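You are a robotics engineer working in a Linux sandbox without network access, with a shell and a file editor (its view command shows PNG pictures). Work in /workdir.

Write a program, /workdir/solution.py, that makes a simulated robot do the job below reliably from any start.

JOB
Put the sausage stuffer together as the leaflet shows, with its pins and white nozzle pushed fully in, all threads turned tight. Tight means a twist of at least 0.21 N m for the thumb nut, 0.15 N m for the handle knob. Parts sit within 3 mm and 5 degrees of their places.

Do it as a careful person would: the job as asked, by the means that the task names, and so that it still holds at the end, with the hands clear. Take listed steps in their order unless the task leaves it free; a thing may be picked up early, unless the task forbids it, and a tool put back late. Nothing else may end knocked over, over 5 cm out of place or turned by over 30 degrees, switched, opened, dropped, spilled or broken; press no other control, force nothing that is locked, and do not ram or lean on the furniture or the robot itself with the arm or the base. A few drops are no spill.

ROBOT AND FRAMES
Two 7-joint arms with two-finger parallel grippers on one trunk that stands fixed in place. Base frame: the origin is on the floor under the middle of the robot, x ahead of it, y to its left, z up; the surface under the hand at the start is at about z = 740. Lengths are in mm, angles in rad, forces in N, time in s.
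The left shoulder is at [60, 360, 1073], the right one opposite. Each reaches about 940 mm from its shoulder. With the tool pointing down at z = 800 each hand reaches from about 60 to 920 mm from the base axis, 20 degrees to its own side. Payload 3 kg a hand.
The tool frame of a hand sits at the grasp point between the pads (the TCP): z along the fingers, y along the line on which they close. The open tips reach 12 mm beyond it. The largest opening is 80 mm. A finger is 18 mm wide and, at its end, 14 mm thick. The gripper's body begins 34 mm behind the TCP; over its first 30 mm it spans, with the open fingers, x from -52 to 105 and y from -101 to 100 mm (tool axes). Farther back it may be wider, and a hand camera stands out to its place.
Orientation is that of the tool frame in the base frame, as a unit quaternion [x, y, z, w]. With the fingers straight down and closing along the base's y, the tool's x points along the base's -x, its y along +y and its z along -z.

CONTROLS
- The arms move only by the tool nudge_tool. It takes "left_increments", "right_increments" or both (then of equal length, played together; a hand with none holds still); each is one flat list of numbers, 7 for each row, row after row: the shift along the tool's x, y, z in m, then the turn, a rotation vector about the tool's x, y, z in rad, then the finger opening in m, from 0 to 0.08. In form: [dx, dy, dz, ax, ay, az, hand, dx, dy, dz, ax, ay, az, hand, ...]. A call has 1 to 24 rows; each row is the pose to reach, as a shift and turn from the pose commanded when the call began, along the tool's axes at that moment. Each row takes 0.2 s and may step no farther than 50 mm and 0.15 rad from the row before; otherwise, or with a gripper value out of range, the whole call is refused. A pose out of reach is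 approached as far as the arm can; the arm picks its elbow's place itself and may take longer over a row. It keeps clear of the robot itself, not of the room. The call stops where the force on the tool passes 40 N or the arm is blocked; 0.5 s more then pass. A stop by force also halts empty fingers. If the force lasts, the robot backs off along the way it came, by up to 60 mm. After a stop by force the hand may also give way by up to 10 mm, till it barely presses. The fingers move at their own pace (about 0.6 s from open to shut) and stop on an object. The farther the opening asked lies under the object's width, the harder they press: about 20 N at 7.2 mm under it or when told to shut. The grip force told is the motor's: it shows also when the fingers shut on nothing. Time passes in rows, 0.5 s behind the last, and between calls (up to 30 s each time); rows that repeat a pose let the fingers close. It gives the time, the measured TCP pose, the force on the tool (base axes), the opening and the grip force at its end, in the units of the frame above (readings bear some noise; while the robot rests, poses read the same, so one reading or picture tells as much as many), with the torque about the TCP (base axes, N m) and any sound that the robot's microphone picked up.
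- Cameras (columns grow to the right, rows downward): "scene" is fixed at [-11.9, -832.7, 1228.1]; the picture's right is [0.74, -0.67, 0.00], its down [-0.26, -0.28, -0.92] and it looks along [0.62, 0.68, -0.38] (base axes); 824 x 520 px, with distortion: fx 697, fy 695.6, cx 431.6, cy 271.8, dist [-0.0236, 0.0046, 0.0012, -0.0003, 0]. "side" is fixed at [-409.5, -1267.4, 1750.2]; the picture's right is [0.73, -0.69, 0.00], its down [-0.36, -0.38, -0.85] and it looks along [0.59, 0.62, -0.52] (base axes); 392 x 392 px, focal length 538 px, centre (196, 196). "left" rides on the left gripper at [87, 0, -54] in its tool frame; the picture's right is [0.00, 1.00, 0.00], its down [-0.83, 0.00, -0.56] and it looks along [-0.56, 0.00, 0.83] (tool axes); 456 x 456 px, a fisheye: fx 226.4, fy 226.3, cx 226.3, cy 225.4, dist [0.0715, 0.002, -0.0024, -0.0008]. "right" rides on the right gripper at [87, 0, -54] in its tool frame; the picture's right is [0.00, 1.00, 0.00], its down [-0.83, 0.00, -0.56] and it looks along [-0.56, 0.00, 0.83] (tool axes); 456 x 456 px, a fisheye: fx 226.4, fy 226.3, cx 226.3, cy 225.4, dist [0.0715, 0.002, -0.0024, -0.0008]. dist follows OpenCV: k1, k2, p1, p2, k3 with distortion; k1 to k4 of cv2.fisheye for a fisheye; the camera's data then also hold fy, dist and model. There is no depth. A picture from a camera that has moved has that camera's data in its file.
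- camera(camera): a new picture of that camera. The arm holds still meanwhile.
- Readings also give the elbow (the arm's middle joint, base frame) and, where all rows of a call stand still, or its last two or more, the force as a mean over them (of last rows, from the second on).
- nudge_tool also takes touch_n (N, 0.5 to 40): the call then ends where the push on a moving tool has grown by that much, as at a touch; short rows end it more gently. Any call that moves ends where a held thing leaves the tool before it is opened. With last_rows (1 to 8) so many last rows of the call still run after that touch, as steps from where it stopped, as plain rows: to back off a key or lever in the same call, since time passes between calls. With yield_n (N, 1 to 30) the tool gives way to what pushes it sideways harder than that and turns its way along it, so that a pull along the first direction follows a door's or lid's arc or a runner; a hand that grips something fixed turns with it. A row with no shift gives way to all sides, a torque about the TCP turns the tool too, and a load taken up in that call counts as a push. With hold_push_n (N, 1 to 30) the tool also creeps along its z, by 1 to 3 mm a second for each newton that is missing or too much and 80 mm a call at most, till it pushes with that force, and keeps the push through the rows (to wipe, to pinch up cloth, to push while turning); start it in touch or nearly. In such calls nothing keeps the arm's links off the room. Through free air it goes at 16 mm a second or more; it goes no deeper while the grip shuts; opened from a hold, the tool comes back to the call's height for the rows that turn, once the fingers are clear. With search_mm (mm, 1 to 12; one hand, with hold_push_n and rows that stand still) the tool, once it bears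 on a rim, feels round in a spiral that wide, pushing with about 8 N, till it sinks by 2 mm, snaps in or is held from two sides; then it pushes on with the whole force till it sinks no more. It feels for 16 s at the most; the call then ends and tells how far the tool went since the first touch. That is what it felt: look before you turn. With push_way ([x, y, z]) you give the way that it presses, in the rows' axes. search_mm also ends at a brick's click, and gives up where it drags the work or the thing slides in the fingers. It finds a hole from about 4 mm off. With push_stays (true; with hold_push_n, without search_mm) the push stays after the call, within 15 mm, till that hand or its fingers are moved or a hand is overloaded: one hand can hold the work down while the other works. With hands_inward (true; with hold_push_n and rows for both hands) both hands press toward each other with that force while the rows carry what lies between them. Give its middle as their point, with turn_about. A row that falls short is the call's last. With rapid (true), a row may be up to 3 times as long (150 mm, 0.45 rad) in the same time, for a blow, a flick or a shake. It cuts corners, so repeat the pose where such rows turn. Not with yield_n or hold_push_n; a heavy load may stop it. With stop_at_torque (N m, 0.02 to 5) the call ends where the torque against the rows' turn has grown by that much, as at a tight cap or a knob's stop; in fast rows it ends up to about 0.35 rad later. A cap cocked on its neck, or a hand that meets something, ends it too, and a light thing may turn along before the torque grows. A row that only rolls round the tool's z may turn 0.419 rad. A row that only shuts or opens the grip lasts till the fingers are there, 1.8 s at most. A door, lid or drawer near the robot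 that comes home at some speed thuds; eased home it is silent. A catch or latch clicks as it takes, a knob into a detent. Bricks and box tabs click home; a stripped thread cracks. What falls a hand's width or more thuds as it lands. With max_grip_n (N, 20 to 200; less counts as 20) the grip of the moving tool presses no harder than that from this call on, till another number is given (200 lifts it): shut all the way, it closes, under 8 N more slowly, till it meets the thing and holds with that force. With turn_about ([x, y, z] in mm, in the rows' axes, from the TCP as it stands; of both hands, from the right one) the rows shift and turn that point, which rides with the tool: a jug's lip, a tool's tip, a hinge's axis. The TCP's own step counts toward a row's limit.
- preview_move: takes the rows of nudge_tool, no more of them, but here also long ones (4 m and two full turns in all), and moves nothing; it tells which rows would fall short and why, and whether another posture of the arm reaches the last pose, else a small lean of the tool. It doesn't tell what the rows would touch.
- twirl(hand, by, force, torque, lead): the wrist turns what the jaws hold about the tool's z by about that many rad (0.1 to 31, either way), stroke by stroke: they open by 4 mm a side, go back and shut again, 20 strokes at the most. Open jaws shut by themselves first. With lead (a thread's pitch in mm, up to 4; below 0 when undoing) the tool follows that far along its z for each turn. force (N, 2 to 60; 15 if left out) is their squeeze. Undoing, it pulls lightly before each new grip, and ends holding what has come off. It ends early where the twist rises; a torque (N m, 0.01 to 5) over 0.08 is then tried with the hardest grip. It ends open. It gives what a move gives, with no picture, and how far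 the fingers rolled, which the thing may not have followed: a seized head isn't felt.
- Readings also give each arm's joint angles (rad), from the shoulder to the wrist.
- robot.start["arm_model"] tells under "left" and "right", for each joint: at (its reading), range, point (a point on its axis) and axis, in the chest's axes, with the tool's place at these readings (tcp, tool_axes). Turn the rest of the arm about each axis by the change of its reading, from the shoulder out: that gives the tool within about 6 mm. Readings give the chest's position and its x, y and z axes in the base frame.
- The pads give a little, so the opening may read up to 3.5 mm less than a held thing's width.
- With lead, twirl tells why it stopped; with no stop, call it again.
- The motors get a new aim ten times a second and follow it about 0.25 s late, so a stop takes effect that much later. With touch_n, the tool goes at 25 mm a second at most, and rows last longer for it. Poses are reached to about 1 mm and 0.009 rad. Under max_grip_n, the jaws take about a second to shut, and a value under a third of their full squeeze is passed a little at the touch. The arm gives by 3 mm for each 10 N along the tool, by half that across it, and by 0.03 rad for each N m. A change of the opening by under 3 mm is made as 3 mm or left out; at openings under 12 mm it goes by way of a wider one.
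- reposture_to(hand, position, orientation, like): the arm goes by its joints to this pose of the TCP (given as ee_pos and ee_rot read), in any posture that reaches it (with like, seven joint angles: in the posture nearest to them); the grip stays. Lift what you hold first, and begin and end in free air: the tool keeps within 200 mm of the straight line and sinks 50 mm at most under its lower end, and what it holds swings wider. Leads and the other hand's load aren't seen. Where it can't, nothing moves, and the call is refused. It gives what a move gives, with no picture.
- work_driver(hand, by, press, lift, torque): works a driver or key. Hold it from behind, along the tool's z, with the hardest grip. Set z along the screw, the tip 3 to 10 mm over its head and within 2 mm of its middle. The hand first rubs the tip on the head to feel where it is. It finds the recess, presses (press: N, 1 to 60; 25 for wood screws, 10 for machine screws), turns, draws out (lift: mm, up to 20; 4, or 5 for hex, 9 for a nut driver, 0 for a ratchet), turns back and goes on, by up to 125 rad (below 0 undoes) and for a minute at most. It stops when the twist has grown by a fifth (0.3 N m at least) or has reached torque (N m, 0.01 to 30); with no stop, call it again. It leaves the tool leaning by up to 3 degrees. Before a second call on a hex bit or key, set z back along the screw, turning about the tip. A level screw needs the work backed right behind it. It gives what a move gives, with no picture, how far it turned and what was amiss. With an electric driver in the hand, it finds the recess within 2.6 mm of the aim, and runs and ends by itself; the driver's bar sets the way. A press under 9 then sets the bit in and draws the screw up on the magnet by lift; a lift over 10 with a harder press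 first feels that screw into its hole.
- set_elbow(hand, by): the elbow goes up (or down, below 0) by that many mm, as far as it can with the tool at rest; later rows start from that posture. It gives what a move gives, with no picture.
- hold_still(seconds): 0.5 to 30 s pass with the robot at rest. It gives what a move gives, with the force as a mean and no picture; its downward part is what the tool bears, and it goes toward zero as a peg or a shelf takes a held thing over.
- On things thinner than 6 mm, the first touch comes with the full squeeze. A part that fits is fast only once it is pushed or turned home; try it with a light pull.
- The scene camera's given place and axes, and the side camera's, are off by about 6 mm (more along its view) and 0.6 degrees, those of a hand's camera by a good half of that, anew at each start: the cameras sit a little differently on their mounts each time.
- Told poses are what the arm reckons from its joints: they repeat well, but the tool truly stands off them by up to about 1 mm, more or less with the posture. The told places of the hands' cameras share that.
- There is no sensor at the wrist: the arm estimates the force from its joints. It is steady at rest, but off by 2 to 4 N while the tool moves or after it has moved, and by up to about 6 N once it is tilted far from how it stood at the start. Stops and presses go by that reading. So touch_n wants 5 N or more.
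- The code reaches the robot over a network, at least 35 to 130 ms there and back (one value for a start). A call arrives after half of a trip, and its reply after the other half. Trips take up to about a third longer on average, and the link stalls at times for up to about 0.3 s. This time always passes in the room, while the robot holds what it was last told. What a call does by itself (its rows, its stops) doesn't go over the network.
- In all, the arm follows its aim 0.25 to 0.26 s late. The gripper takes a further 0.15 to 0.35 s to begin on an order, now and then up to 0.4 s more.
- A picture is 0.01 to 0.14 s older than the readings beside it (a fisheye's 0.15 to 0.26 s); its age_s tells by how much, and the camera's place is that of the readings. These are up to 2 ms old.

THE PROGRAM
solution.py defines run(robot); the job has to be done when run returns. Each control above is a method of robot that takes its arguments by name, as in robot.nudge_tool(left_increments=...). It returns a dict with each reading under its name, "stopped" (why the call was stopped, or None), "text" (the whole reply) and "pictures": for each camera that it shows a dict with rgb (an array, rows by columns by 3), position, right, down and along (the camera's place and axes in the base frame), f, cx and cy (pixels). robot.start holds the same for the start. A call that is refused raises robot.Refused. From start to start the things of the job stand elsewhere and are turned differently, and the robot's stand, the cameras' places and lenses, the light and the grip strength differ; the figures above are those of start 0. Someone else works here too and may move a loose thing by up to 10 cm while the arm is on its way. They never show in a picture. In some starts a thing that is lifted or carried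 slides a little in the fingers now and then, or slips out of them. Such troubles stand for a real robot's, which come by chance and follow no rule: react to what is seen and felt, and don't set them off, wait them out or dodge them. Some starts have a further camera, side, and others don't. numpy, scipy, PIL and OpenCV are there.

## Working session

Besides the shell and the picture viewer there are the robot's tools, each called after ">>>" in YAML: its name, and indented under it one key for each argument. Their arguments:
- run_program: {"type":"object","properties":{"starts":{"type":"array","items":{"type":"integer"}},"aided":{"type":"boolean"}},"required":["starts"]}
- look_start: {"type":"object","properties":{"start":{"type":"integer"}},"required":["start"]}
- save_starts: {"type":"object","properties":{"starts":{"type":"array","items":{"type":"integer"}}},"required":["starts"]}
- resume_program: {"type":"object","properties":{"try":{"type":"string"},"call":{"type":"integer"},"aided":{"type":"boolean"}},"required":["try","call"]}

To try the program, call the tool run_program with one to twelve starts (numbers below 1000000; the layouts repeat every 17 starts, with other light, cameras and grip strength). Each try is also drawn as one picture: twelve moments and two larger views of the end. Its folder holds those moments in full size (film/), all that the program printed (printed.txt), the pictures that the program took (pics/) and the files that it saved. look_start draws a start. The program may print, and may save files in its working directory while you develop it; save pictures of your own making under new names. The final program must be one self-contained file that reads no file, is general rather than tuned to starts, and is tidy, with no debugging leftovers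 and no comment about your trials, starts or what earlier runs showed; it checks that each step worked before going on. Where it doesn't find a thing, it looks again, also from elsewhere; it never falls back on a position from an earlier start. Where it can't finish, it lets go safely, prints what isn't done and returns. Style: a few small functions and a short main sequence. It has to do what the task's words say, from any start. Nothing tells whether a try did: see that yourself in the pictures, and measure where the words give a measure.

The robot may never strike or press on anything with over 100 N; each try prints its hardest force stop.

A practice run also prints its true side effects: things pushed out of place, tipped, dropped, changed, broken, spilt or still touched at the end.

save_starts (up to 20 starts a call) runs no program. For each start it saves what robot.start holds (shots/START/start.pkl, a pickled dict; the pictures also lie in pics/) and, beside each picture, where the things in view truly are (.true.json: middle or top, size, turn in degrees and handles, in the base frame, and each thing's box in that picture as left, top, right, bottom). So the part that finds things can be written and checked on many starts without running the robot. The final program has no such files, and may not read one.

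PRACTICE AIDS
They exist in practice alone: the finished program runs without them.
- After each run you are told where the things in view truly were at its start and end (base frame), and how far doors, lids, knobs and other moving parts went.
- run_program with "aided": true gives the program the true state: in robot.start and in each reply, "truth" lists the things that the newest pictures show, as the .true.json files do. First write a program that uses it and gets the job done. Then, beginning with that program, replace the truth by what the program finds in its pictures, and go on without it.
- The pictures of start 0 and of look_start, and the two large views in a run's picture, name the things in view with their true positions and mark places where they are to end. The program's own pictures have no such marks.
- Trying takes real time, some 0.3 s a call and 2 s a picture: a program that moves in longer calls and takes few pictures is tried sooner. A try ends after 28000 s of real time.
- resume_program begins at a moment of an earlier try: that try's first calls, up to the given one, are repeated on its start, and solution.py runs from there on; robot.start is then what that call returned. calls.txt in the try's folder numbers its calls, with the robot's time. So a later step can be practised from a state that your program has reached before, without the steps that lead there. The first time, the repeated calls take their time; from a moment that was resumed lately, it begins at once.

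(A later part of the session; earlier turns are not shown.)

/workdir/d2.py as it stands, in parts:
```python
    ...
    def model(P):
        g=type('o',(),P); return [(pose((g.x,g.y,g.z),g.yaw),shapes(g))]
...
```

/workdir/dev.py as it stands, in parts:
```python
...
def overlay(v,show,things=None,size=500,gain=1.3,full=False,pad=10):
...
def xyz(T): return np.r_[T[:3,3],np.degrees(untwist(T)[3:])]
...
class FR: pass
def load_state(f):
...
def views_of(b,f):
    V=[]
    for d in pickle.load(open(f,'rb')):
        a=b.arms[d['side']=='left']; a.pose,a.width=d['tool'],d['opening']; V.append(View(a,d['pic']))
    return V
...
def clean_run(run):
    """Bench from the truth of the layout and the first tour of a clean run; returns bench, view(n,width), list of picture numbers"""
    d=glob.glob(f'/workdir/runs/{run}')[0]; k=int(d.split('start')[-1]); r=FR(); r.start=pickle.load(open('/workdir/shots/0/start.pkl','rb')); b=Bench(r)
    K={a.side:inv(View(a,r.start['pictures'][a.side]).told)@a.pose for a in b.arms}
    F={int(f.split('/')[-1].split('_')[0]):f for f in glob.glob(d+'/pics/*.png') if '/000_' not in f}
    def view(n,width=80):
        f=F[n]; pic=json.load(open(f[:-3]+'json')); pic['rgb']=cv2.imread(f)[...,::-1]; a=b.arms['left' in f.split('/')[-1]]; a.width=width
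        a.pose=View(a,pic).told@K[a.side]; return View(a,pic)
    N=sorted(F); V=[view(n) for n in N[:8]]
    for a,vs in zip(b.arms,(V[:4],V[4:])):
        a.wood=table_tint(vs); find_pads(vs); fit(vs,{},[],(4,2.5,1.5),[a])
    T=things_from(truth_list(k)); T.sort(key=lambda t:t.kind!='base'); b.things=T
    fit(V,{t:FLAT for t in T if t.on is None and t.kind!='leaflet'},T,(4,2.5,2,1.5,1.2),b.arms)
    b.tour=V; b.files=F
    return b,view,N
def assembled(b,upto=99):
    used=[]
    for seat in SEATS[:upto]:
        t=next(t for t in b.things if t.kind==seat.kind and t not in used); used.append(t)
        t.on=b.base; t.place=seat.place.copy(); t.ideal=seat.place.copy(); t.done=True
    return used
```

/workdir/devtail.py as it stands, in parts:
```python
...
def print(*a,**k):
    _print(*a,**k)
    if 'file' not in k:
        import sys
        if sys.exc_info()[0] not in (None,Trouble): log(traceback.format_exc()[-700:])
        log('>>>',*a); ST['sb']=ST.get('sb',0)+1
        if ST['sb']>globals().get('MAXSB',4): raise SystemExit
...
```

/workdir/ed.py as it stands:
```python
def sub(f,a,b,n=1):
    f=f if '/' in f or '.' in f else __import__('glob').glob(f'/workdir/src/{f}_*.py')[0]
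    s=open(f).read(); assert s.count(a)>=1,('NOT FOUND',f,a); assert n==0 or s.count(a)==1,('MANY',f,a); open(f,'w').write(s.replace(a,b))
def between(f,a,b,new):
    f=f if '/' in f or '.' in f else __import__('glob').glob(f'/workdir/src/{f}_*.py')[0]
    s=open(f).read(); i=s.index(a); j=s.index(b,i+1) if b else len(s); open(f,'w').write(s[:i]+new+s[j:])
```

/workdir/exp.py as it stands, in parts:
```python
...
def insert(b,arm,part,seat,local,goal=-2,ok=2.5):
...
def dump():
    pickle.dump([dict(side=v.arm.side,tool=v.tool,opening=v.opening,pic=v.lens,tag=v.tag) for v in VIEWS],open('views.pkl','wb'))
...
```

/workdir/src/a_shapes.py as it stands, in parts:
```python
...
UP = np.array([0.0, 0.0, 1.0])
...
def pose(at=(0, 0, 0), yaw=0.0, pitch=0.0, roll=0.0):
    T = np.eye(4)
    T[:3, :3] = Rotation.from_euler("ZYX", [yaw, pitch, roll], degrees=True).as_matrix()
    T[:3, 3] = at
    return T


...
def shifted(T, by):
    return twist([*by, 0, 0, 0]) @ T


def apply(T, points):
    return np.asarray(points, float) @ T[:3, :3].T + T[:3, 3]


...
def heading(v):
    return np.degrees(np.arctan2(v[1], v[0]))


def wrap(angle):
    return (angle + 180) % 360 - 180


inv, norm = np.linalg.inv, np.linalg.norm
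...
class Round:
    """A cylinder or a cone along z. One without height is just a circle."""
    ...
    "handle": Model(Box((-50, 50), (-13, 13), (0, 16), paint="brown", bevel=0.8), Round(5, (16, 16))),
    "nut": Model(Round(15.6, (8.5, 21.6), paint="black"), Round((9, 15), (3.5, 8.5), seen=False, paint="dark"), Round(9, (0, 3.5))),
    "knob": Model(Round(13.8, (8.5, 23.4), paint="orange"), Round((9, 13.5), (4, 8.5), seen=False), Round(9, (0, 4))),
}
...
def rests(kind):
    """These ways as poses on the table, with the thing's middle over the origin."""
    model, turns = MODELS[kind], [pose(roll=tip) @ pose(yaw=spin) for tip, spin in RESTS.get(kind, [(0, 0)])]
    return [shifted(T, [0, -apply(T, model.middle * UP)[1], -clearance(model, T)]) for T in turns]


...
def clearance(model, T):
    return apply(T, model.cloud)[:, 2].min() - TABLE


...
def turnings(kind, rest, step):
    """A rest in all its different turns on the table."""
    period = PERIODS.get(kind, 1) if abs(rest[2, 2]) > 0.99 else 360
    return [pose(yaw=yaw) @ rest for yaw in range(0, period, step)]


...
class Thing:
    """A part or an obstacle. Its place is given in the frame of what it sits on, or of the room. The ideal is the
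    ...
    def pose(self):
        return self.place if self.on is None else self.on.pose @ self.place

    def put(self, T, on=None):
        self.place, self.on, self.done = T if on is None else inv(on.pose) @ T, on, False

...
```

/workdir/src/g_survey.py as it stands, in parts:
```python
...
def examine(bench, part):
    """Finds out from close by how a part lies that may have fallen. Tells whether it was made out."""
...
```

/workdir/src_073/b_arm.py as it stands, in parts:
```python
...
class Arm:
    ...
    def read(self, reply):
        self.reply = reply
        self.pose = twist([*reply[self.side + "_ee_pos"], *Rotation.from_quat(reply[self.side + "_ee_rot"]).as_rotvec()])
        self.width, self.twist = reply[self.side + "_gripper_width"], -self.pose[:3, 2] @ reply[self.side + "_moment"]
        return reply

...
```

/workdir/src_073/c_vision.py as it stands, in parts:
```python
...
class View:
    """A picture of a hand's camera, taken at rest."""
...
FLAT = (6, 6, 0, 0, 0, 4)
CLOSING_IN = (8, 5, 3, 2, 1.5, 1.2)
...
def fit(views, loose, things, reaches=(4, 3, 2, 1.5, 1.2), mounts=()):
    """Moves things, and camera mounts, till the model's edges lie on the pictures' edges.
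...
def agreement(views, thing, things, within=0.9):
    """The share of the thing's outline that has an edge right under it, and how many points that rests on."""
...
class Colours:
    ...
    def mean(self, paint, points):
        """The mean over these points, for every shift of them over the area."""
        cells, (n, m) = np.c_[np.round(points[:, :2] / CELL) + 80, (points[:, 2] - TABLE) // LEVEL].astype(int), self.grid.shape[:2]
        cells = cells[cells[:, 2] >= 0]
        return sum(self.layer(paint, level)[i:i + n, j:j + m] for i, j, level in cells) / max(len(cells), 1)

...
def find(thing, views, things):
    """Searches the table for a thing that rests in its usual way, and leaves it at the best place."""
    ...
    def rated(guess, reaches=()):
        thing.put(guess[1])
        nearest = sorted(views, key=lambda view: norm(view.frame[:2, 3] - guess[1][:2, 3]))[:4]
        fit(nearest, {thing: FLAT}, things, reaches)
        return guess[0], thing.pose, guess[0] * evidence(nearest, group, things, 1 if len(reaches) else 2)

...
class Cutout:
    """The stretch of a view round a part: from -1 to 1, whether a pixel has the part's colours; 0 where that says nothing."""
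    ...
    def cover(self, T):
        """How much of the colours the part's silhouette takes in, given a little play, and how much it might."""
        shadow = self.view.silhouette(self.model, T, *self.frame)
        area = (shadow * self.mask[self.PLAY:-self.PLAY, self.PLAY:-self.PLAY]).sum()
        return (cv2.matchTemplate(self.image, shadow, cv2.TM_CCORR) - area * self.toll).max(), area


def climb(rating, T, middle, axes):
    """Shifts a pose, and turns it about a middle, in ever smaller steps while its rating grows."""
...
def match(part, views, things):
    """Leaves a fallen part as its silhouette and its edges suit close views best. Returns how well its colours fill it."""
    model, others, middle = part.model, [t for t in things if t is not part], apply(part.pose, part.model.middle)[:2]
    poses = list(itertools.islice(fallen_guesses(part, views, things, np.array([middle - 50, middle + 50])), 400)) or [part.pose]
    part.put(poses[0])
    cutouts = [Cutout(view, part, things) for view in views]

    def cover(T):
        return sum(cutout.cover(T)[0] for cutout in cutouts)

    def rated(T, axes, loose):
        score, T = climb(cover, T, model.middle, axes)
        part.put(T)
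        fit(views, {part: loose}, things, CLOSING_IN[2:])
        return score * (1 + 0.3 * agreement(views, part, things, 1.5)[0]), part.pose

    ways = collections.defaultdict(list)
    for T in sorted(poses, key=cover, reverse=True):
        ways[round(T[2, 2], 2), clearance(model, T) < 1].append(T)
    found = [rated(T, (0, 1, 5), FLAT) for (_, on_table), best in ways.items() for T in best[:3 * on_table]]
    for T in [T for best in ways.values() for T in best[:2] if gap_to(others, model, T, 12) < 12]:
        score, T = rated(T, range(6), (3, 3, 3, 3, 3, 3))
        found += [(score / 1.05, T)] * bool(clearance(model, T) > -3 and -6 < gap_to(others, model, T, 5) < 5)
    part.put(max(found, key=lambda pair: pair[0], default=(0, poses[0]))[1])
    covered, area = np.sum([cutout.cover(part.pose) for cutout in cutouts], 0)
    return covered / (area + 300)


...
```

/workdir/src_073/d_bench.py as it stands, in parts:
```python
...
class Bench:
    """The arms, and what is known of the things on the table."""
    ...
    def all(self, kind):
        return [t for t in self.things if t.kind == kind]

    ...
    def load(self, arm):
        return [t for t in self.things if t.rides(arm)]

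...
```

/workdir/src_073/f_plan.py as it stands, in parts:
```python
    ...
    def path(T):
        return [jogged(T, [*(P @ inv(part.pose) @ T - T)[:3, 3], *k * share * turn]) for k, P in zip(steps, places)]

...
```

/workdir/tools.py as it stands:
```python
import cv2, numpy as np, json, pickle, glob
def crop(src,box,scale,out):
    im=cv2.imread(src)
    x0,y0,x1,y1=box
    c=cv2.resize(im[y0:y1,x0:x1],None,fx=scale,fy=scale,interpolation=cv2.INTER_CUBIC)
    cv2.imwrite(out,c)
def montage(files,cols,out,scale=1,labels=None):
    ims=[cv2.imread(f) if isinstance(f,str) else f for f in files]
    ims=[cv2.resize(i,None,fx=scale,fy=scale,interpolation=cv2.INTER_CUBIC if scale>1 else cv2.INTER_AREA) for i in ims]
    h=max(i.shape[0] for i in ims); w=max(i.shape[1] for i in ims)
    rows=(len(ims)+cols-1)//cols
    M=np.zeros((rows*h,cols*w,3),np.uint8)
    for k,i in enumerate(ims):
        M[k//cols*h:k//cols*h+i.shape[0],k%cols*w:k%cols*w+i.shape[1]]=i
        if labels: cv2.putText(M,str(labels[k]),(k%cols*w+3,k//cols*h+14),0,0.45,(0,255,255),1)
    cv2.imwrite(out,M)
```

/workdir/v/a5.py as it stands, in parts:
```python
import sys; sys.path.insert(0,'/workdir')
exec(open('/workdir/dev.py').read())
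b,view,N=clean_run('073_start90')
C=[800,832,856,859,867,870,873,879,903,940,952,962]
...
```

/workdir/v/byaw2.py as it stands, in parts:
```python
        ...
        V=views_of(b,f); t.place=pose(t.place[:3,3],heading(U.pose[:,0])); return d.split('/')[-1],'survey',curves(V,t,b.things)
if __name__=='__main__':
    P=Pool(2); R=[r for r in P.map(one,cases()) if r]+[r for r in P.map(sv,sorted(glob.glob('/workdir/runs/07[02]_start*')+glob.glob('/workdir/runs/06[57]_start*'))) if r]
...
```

View /workdir/v/o.png

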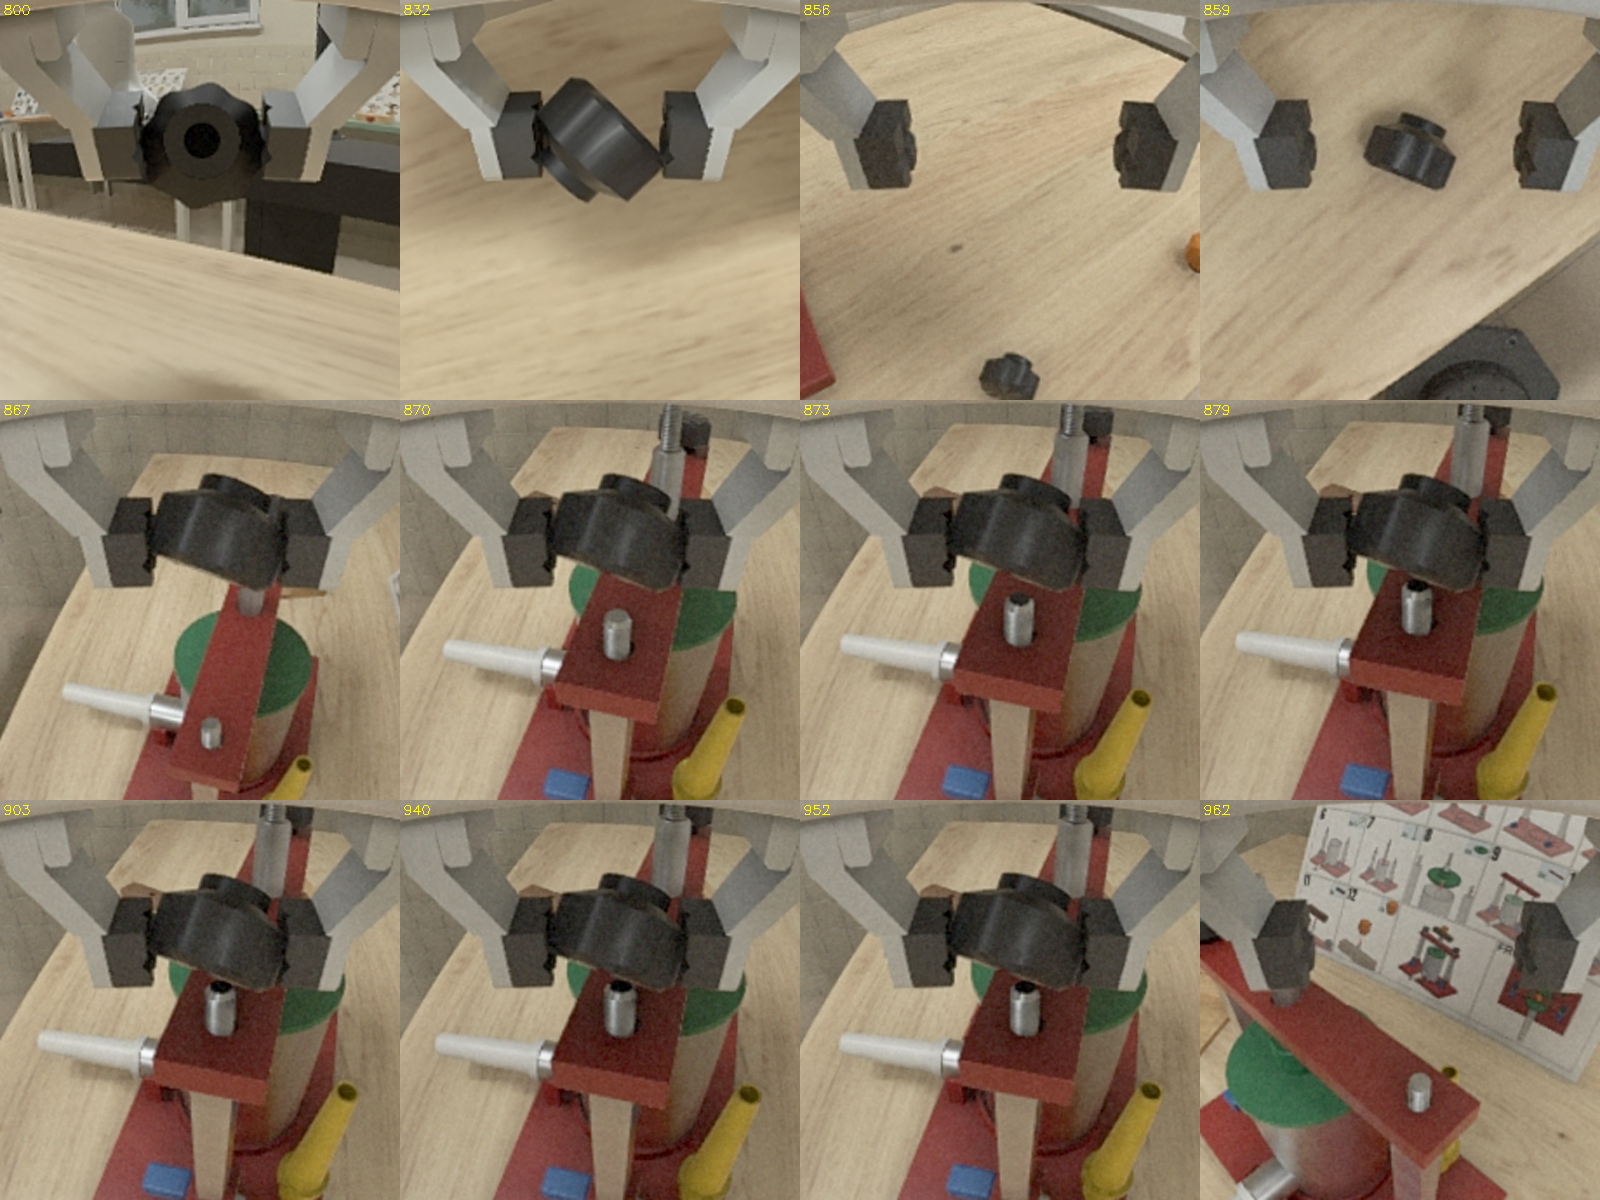

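```bash
cd /workdir && cat > v/a6.py <<'EOF'
import sys; sys.path.insert(0,'/workdir')
exec(open('/workdir/dev.py').read())
b,view,N=clean_run('073_start90'); U=assembled(b,11); nut=[t for t in b.all('nut') if t not in U][0]
v=view(867,30); 
for R in (CLOSING_IN,CLOSING_IN): fit([view(867,30),view(870,30)],{b.base:(10,10,0,0,0,4)},b.things,(20,12)+R)
ims=[]
for C,L,at in (((776,779,782),(790,793),(137,-130)),((811,814,818),(822,825),(-176,-202)),((843,846,849),(856,859),(218,-164))):
    V=[view(n) for n in C]; W=[view(n,54) for n in L]
    p=W[0].tool[:2,3]; nut.put(shifted(rests('nut')[0],[*p,0]))
    inspect=lambda b,t:V
    r=examine(b,nut); print(r,xyz(nut.pose)[:3],'axis',nut.pose[:3,2],agreement(V,nut,b.things),agreement(W,nut,b.things))
    ims+=[overlay(v,[nut],b.things,size=330,gain=1.9,pad=8) for v in V+W]
montage(ims,5,'v/o.png')
EOF
export OMP_NUM_THREADS=1; python v/a6.py; grep -h -A0 "held" runs/07[02]*/log.txt >/dev/null; python - <<'EOF'
import glob,re,collections,numpy as np
D=collections.defaultdict(list)
for f in glob.glob('/workdir/runs/07[02]_*/log.txt')+glob.glob('/workdir/runs/06[57]_*/log.txt'):
    kind=None
    for l in open(f):
        m=re.match(r'\d+ PLAN (.*?) (SEAT|to)',l)
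        if m: kind=m.group(1),m.group(2)
        m=re.match(r'(\d+)   held.*agr ([\d.]+)/(\d+) col ([\d.]+)',l)
        if m and kind: D[kind].append((float(m.group(2)),f.split('/')[-2]+':'+m.group(1)))
for k,v in sorted(D.items()):
    a=np.array([x[0] for x in v]); print(k,len(v),np.percentile(a,[0,2,10,50]).round(2),sorted(v)[:4] if k[0] in('nut','knob') else '')
EOF
```

```text
('bar', 'SEAT') 209 [0.21 0.59 0.8  0.88] 
('bar', 'to') 9 [0.87 0.87 0.89 0.9 ] 
('barrel', 'SEAT') 153 [0.41 0.48 0.54 0.7 ] 
('barrel', 'to') 14 [0.51 0.54 0.64 0.76] 
('column', 'SEAT') 318 [0.45 0.71 0.77 0.83] 
('column', 'to') 5 [0.81 0.81 0.81 0.82] 
('cover', 'SEAT') 179 [0.71 0.73 0.76 0.81] 
('cover', 'to') 2 [0.81 0.81 0.81 0.82] 
('handle', 'SEAT') 242 [0.54 0.63 0.69 0.74] 
('handle', 'to') 11 [0.63 0.64 0.69 0.75] 
('knob', 'SEAT') 175 [0.3  0.36 0.41 0.51] [(0.3, '067_start57:740'), (0.31, '072_start77:745'), (0.35, '067_start57:746'), (0.36, '067_start53:1343')]
('knob', 'to') 8 [0.39 0.39 0.39 0.44] [(0.39, '070_start63:963'), (0.39, '072_start81:755'), (0.4, '070_start64:908'), (0.44, '067_start57:723')]
('nut', 'SEAT') 324 [0.24 0.27 0.36 0.42] [(0.24, '067_start53:1020'), (0.25, '067_start53:1026'), (0.26, '067_start53:1023'), (0.26, '067_start53:1044')]
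('nut', 'to') 47 [0.26 0.26 0.34 0.41] [(0.26, '065_start49:953'), (0.26, '072_start78:732'), (0.28, '065_start46:573'), (0.31, '065_start49:835')]
('pin', 'SEAT') 391 [0.16 0.24 0.34 0.57] 
('pin', 'to') 64 [0.45 0.45 0.48 0.58] 
('plunger', 'SEAT') 132 [0.31 0.52 0.67 0.73] 
('plunger', 'to') 3 [0.71 0.71 0.71 0.71] 
('white nozzle', 'SEAT') 135 [0.5  0.53 0.56 0.63] 
('white nozzle', 'to') 7 [0.46 0.46 0.46 0.5 ] 
('yellow nozzle', 'SEAT') 141 [0.53 0.62 0.65 0.73] Traceback (most recent call last):
  File "/workdir/src/c_vision.py", line 327, in fallen_guesses
    to_leaflet = inv(next(t for t in things if t.kind == "leaflet").pose)
                     ~~~~^^^^^^^^^^^^^^^^^^^^^^^^^^^^^^^^^^^^^^^^^^
StopIteration

The above exception was the direct cause of the following exception:

Traceback (most recent call last):
  File "/workdir/v/a6.py", line 11, in <module>
    r=examine(b,nut); print(r,xyz(nut.pose)[:3],'axis',nut.pose[:3,2],agreement(V,nut,b.things),agreement(W,nut,b.things))
  File "/workdir/src/g_survey.py", line 76, in examine
    is_filled = match(part, views, bench.things) > 0.4 and colouring(views, part, bench.things)[0] > 0.17
                ~~~~~^^^^^^^^^^^^^^^^^^^^^^^^^^^
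  File "/workdir/src/c_vision.py", line 376, in match
    poses = list(itertools.islice(fallen_guesses(part, views, things, np.array([middle - 50, middle + 50])), 400)) or [part.pose]
            ~~~~^^^^^^^^^^^^^^^^^^^^^^^^^^^^^^^^^^^^^^^^^^^^^^^^^^^^^^^^^^^^^^^^^^^^^^^^^^^^^^^^^^^^^^^^^^^^^^^^^^
RuntimeError: generator raised StopIteration
```

View /workdir/v/o.png

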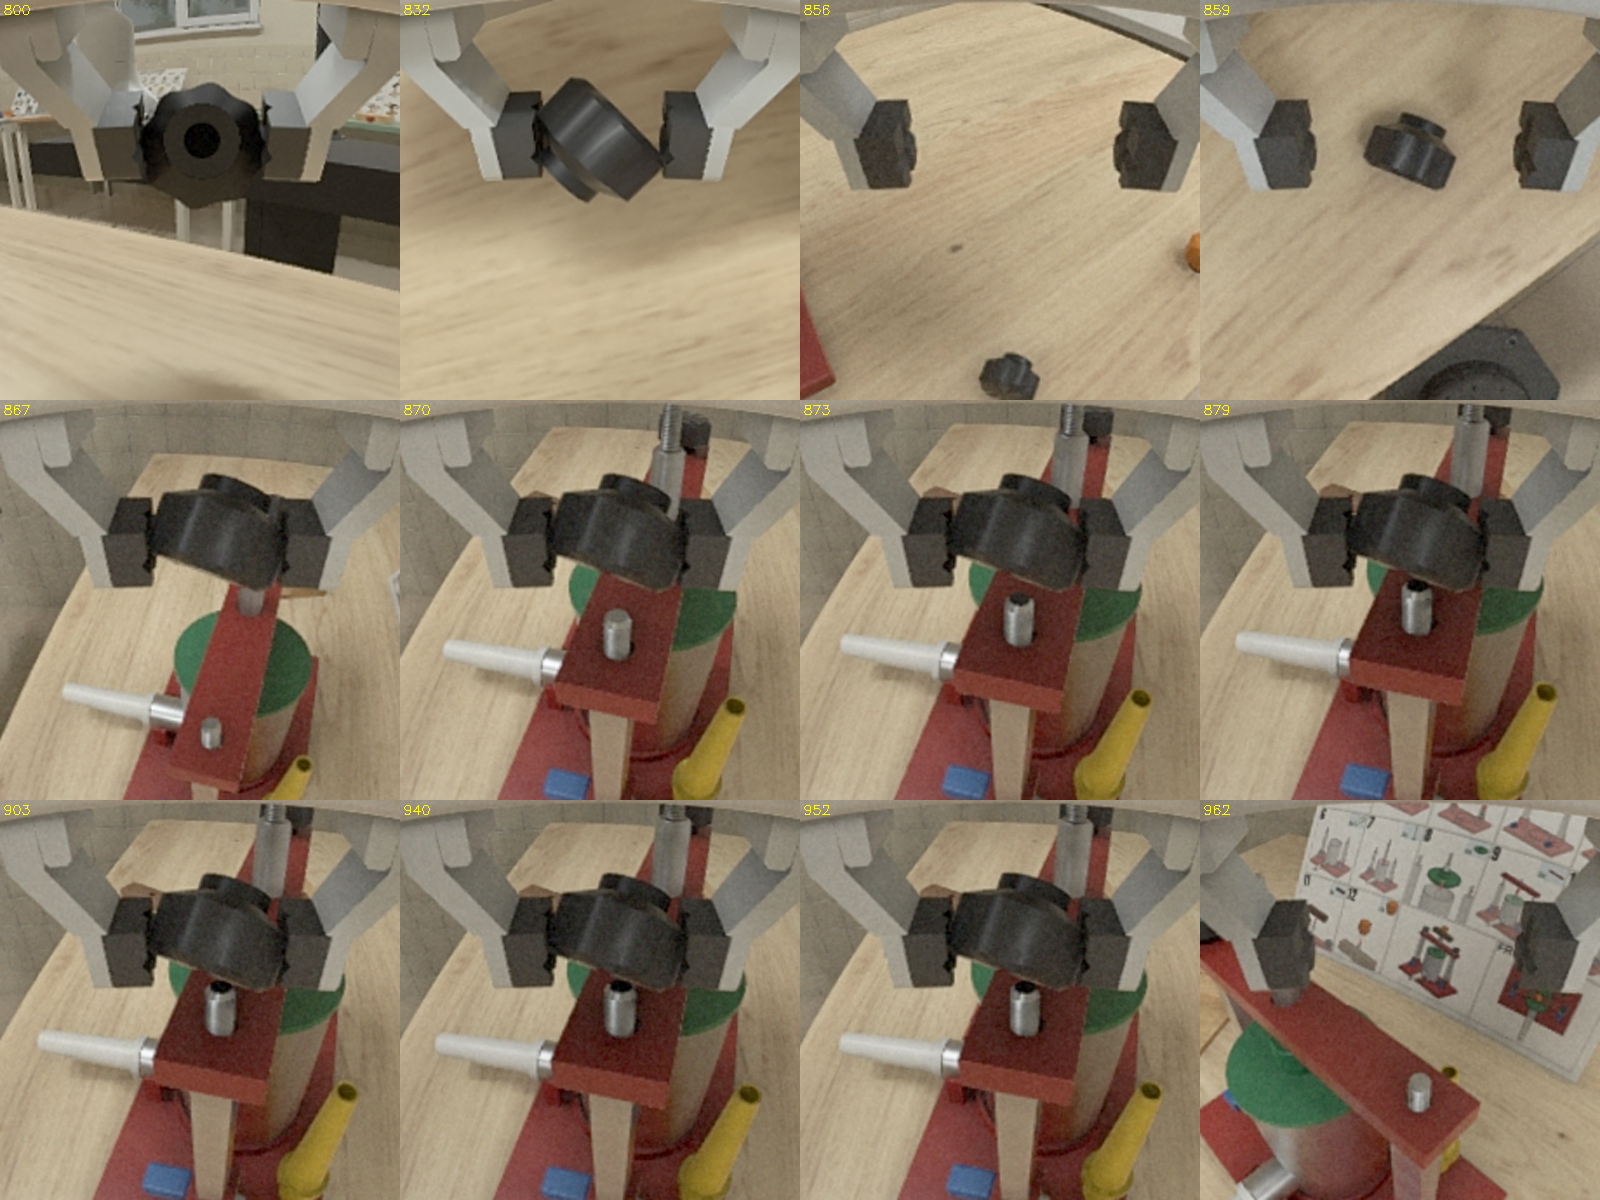

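```bash
cd /workdir && python - <<'EOF'
s=open('dev.py').read()
s=s.replace("    b.tour=V; b.files=F\n","    b.tour=V; b.files=F; L=Thing('leaflet',pose()); find(L,V,T); T.append(L)\n")
open('dev.py','w').write(s)
EOF
export OMP_NUM_THREADS=1; python v/a6.py
```

```text
True [ 602.27 -148.69  761.6 ] axis [ 0. -0. -1.] (np.float64(0.3571196322153775), 352) (np.float64(0.21937361073215975), 255)
True [573.   167.87 746.99] axis [-0.78  0.04  0.63] (np.float64(0.4261234890377932), 385) (np.float64(0.3340876329762212), 282)
True [ 539.78 -220.69  755.21] axis [ 0.97 -0.24  0.  ] (np.float64(0.3555452990045481), 408) (np.float64(0.3266356738363391), 284)
```

View /workdir/v/o.png

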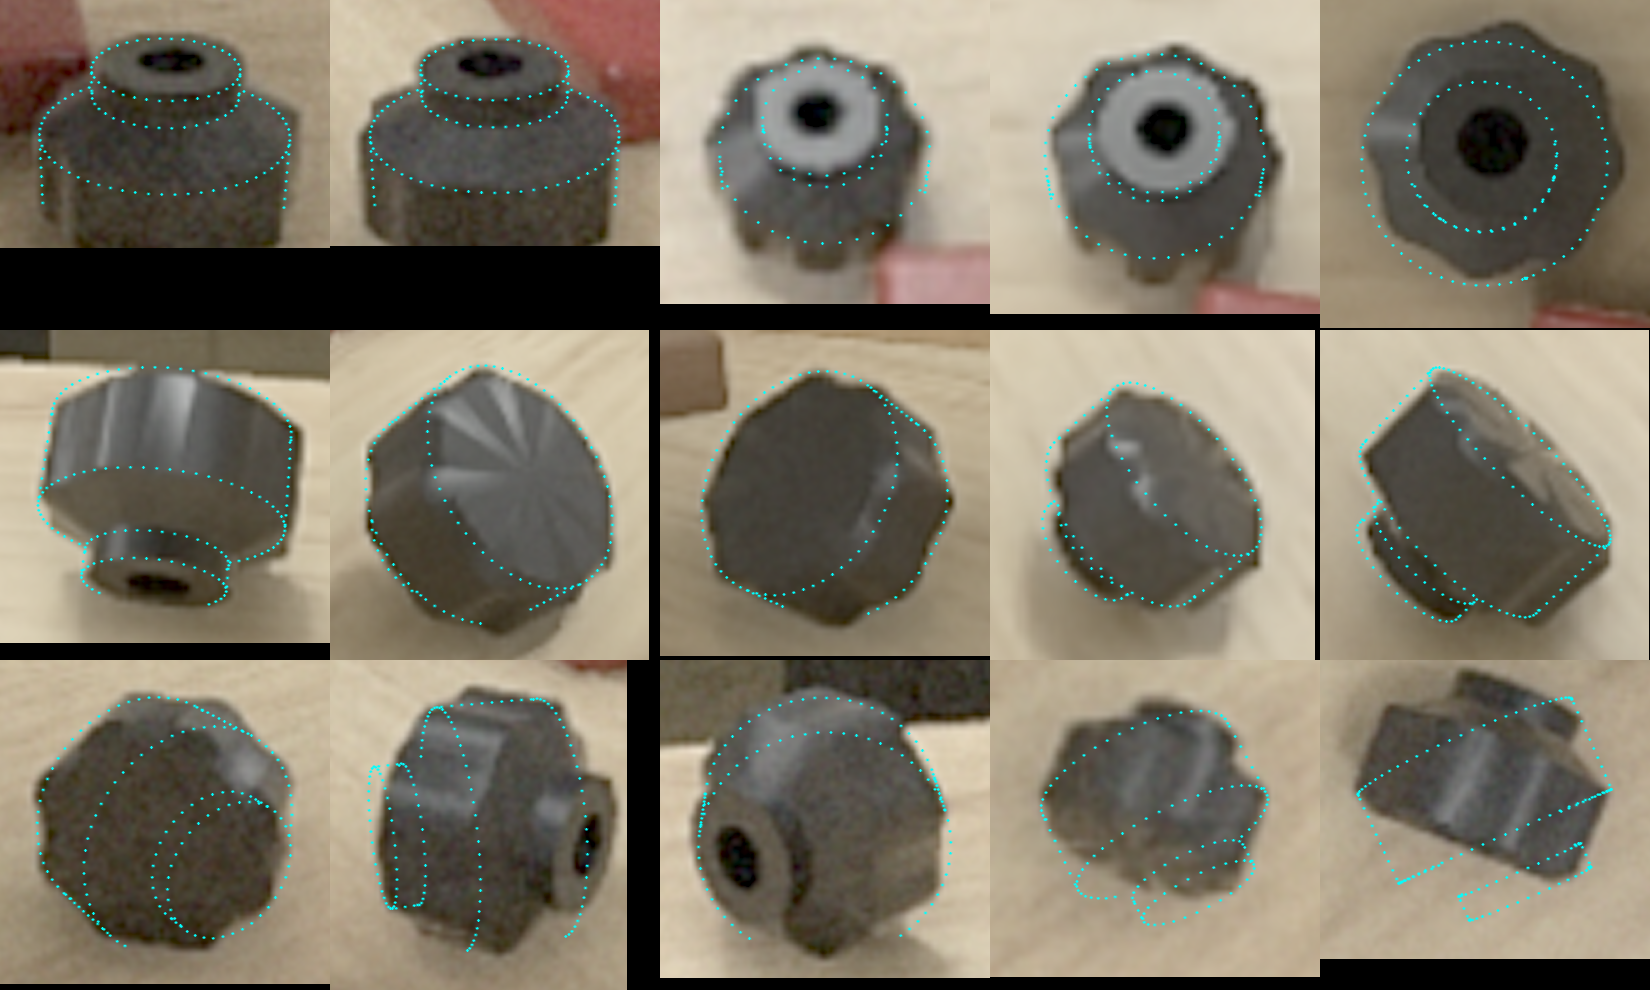

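```bash
cd /workdir && cat > v/nutset.py <<'EOF'
import sys; sys.path.insert(0,'/workdir')
exec(open('/workdir/dev.py').read())
import re
S=[]
def pack(b,V,t,name,tilt): S.append(dict(name=name,tilt=tilt,kind=t.kind,i=b.things.index(t),things=[(u.kind,u.pose) for u in b.things],arms=[(a.mount,a.wood) for a in b.arms],views=[dict(side=v.arm.side,tool=v.tool,opening=v.opening,pic=v.lens) for v in V]))
for d in sorted(glob.glob('/workdir/runs/06[3-9]*_*')+glob.glob('/workdir/runs/07[0-2]*_*')):
    if not os.path.exists(d+'/log.txt'): continue
    for l in open(d+'/log.txt'):
        m=re.match(r'(\d+)   examine (nut|knob) (\w+) at \[(.*?)\].*true-est \[(.*?)\] yaw \S+ tilt (\S+)',l)
        if m and os.path.exists(f'{d}/e{m[1]}.pkl') and norm(np.array(m[5].split(),float))<15:
            b=load_state(f'{d}/e{m[1]}.pkl'); p=np.array(m[4].split(),float)
            if any(t.model is None for t in b.things) or b.arms[0].wood is None: continue
            t=min(b.all(m[2]),key=lambda t:norm(t.pose[:3,3]-p)); V=views_of(b,f'{d}/iv{m[1]}.pkl')
            if V: pack(b,V,t,d.split('/')[-1]+':'+m[1],float(m[6]))
b,view,N=clean_run('073_start90'); U=assembled(b,11); nut=[t for t in b.all('nut') if t not in U][0]
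for R in (CLOSING_IN,CLOSING_IN): fit([view(867,30),view(870,30)],{b.base:(10,10,0,0,0,4)},b.things,(20,12)+R)
for C,p,tilt in (((776,779,782),(602,-149),180),((811,814,818),(565,168),51),((843,846,849),(545,-222),90)):
    nut.put(shifted(rests('nut')[0],[*p,0])); pack(b,[view(n) for n in C],nut,'90:%d'%C[0],tilt)
pickle.dump(S,open('/workdir/v/nutset.pkl','wb')); print(len(S),[(s['kind'][0],s['tilt']) for s in S])
EOF
export OMP_NUM_THREADS=1; python v/nutset.py; cat > v/nutlib.py <<'EOF'
import sys; sys.path.insert(0,'/workdir')
exec(open('/workdir/dev.py').read())
S=pickle.load(open('/workdir/v/nutset.pkl','rb')); START=pickle.load(open('/workdir/shots/0/start.pkl','rb'))
def case(s):
    r=FR(); r.start=START; b=Bench(r); b.things=[Thing(k,p) for k,p in s['things']]; V=[]
    for a,(m,w) in zip(b.arms,s['arms']): a.mount,a.wood=m,w
    for d in s['views']:
        a=b.arms[d['side']=='left']; a.pose,a.width=d['tool'],d['opening']; V.append(View(a,d['pic']))
    return b,V,b.things[s['i']]
EOF
cat > v/a7.py <<'EOF'
exec(open('/workdir/v/nutlib.py').read())
b,V,t=case(S[-1]); match(t,V,b.things); print(xyz(t.pose)); cut=[Cutout(v,t,b.things) for v in V]; cover=lambda T:sum(c.cover(T)[0] for c in cut)
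spot=pose(apply(t.pose,t.model.middle*UP)*[1,1,0])
for T in turnings('nut',rests('nut')[2],20):
    t.put(spot@T); c0=cover(t.pose); sc,P=climb(cover,t.pose,t.model.middle,(0,1,5)); t.put(P); fit(V,{t:FLAT},b.things,CLOSING_IN[2:]); print('%4.0f %6.0f -> %4.0f %6.0f -> %4.0f %6.0f'%(heading(T[:,2]),c0,heading(P[:,2]),sc,heading(t.pose[:,2]),cover(t.pose)),np.round(agreement(V,t,b.things,1.5),2),np.round(agreement(V,t,b.things),2))
montage([np.dstack([(127+127*c.image).astype(np.uint8)]*3) for c in cut],3,'v/o.png',2.5)
EOF
python v/a7.py
```

```text
69 [('k', 90.0), ('k', 90.0), ('k', 90.0), ('n', 180.0), ('n', 0.0), ('n', 51.0), ('n', 0.0), ('n', 90.0), ('n', 90.0), ('n', 90.0), ('n', 51.0), ('n', 0.0), ('k', 0.0), ('n', 0.0), ('n', 0.0), ('n', 180.0), ('n', 0.0), ('n', 0.0), ('n', 180.0), ('n', 51.0), ('n', 0.0), ('k', 0.0), ('k', 0.0), ('k', 0.0), ('k', 0.0), ('n', 176.0), ('n', 0.0), ('n', 0.0), ('n', 0.0), ('n', 51.0), ('n', 0.0), ('n', 51.0), ('n', 0.0), ('n', 0.0), ('n', 51.0), ('n', 0.0), ('n', 0.0), ('n', 0.0), ('n', 90.0), ('n', 0.0), ('n', 90.0), ('n', 0.0), ('n', 90.0), ('n', 0.0), ('n', 180.0), ('n', 90.0), ('n', 90.0), ('n', 180.0), ('n', 180.0), ('n', 180.0), ('n', 180.0), ('n', 180.0), ('n', 0.0), ('k', 90.0), ('k', 0.0), ('n', 90.0), ('n', 51.0), ('n', 51.0), ('n', 51.0), ('n', 0.0), ('n', 24.0), ('n', 24.0), ('n', 51.0), ('n', 0.0), ('n', 0.0), ('n', 0.0), ('n', 180), ('n', 51), ('n', 90)]
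[ 539.74 -220.75  755.21   74.92   59.65   59.65]
 -90   8118 ->  -65   9315 ->  -62   9260 [  0.48 494.  ] [  0.38 494.  ]
 -70   8813 ->  -66   9315 ->  -62   9259 [  0.48 494.  ] [  0.38 494.  ]
 -50   9025 ->  -66   9320 ->  -66   9265 [  0.45 492.  ] [  0.35 492.  ]
 -30   9071 ->  -17   9398 ->  -13   9354 [  0.43 408.  ] [  0.36 408.  ]
 -10   9330 ->  -16   9389 ->  -13   9351 [  0.43 408.  ] [  0.36 408.  ]
  10   9046 ->  -14   9372 ->  -12   9353 [  0.43 408.  ] [  0.36 408.  ]
  30   8972 ->  -15   9374 ->  -13   9355 [  0.43 408.  ] [  0.36 408.  ]
  50   8535 ->   24   9090 ->   20   9085 [  0.39 416.  ] [  0.33 416.  ]
  70   8377 ->  129   9560 ->  126   9472 [  0.49 410.  ] [  0.39 410.  ]
  90   8418 ->  129   9563 ->  126   9473 [  0.49 410.  ] [  0.39 410.  ]
 110   8102 ->  129   9560 ->  126   9475 [  0.49 410.  ] [  0.39 410.  ]
 130   8005 ->  129   9564 ->  126   9472 [  0.49 410.  ] [  0.39 410.  ]
 150   8362 ->  178   9382 ->  176   9345 [  0.39 413.  ] [  0.32 413.  ]
 170   8340 ->  176   9389 ->  175   9397 [  0.41 412.  ] [  0.35 412.  ]
-170   8071 -> -179   9380 -> -179   9374 [  0.4 408. ] [  0.33 408.  ]
-150   8095 -> -180   9389 -> -179   9382 [  0.4 408. ] [  0.33 408.  ]
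-130   8122 -> -121   8891 -> -120   8807 [  0.35 394.  ] [  0.32 394.  ]
-110   7808 -> -121   8894 -> -119   8813 [  0.36 394.  ] [  0.33 394.  ]
```

View /workdir/v/o.png

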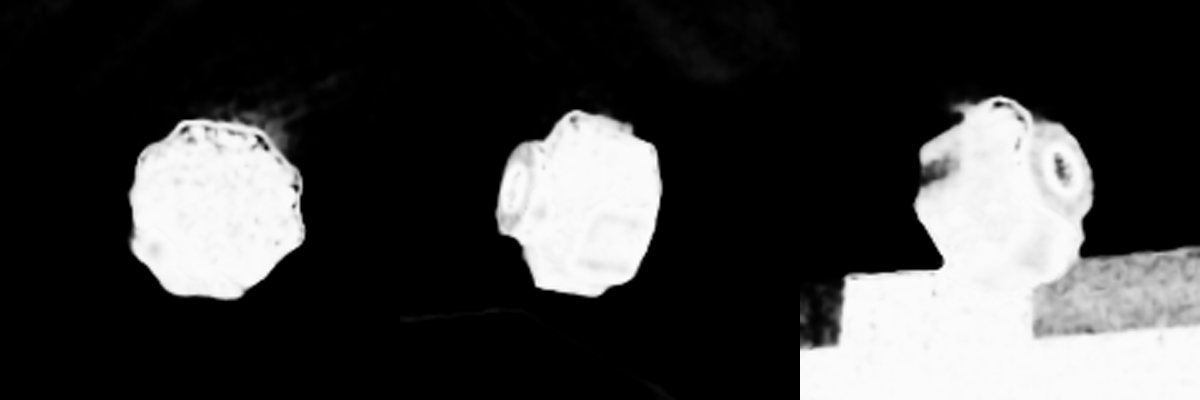

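```bash
cd /workdir && cat > v/a8.py <<'EOF'
exec(open('/workdir/v/nutlib.py').read())
import time
from multiprocessing import Pool
def one(k):
    out=[]
    for j,off in enumerate(((0,0),(5,-3))):
        b,V,t=case(S[k]); t0=time.time(); t.put(shifted(rests(t.kind)[0],[*(apply(t.pose,t.model.middle)[:2]+off),0])); f=match(t,V,b.things)
        out.append((np.degrees(np.arccos(np.clip(t.pose[2,2],-1,1))),heading(t.pose[:,2]),f,agreement(V,t,b.things)[0],time.time()-t0,t.pose))
    return out
if __name__=='__main__':
    K=[k for k,s in enumerate(S) if s['tilt']>0 or k%3==0]; R=Pool(2).map(one,K); pickle.dump((K,R),open('/workdir/v/%s.pkl'%sys.argv[1],'wb'))
    for k,r in zip(K,R):
        bad=any(abs(x[0]-S[k]['tilt'])>8 for x in r) or (10<S[k]['tilt']<170 and abs(wrap(r[0][1]-r[1][1]))>10)
        if bad: print(k,S[k]['name'],S[k]['kind'],S[k]['tilt'],[np.round(x[:5],2) for x in r])
    print('time',np.mean([x[4] for r in R for x in r]))
EOF
export OMP_NUM_THREADS=1; time python v/a8.py old; cat > v/e2.py <<'EOF'
from ed import *
sub('c','''    ways = collections.defaultdict(list)
    for T in sorted(poses, key=cover, reverse=True):
        ways[round(T[2, 2], 2), clearance(model, T) < 1].append(T)
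    found = [rated(T, (0, 1, 5), FLAT) for (_, on_table), best in ways.items() for T in best[:3 * on_table]]
''','''    def likeliest(best):
        """What is nearly round looks alike from all sides, so it is tried in every direction."""
        return {heading(T[:, 2]) // 40: T for T in reversed(best)}.values() if part.kind in ("nut", "knob") else best[:3]

    ways = collections.defaultdict(list)
    for T in sorted(poses, key=cover, reverse=True):
        ways[round(T[2, 2], 2), clearance(model, T) < 1].append(T)
    found = [rated(T, (0, 1, 5), FLAT) for (_, on_table), best in ways.items() if on_table for T in likeliest(best)]
''')
sub('a','''paint="dark"), Round(9, (0, 3.5))),''','''paint="dark"), Round(9, (0, 3.5)),
                 Round(4.1, (0, 0))),''')
sub('a','''seen=False), Round(9, (0, 4))),''','''seen=False), Round(9, (0, 4)), Round(4.1, (0, 0))),''')
EOF
PYTHONPATH=. python v/e2.py; time python v/a8.py new
```

```text
1 063_start1:172 knob 90.0 [array([0.  , 0.  , 0.  , 0.06, 4.05]), array([ 90.  , 161.25,  -0.34,   0.36,   3.14])]
2 063_start1:200 knob 90.0 [array([0.  , 0.  , 0.  , 0.07, 3.2 ]), array([180.  , -90.  ,  -0.  ,   0.2 ,   5.16])]
38 065_start49:1280 nut 90.0 [array([90.  ,  4.35,  0.71,  0.36,  3.47]), array([90.  , 45.87,  0.7 ,  0.36,  3.49])]
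60 072_start78:671 nut 24.0 [array([104.6 , -95.52,   0.83,   0.25,  10.66]), array([101.59, -95.96,   0.83,   0.27,  11.33])]
61 072_start78:715 nut 24.0 [array([ 47.76, -45.45,   0.8 ,   0.26,  11.3 ]), array([103.27, -95.22,   0.82,   0.29,  11.52])]
68 90:843 nut 90 [array([ 90.  , -12.94,   0.75,   0.36,   3.41]), array([ 90.  , 172.69,   0.77,   0.34,   3.03])]
time 5.0095750677342314
Still running in the background as job /tmp/bash_jobs.1000/8f1d7be98e67 (pid 19027).
real	4m36.954s
user	8m8.623s
sys	0m0.590s
```

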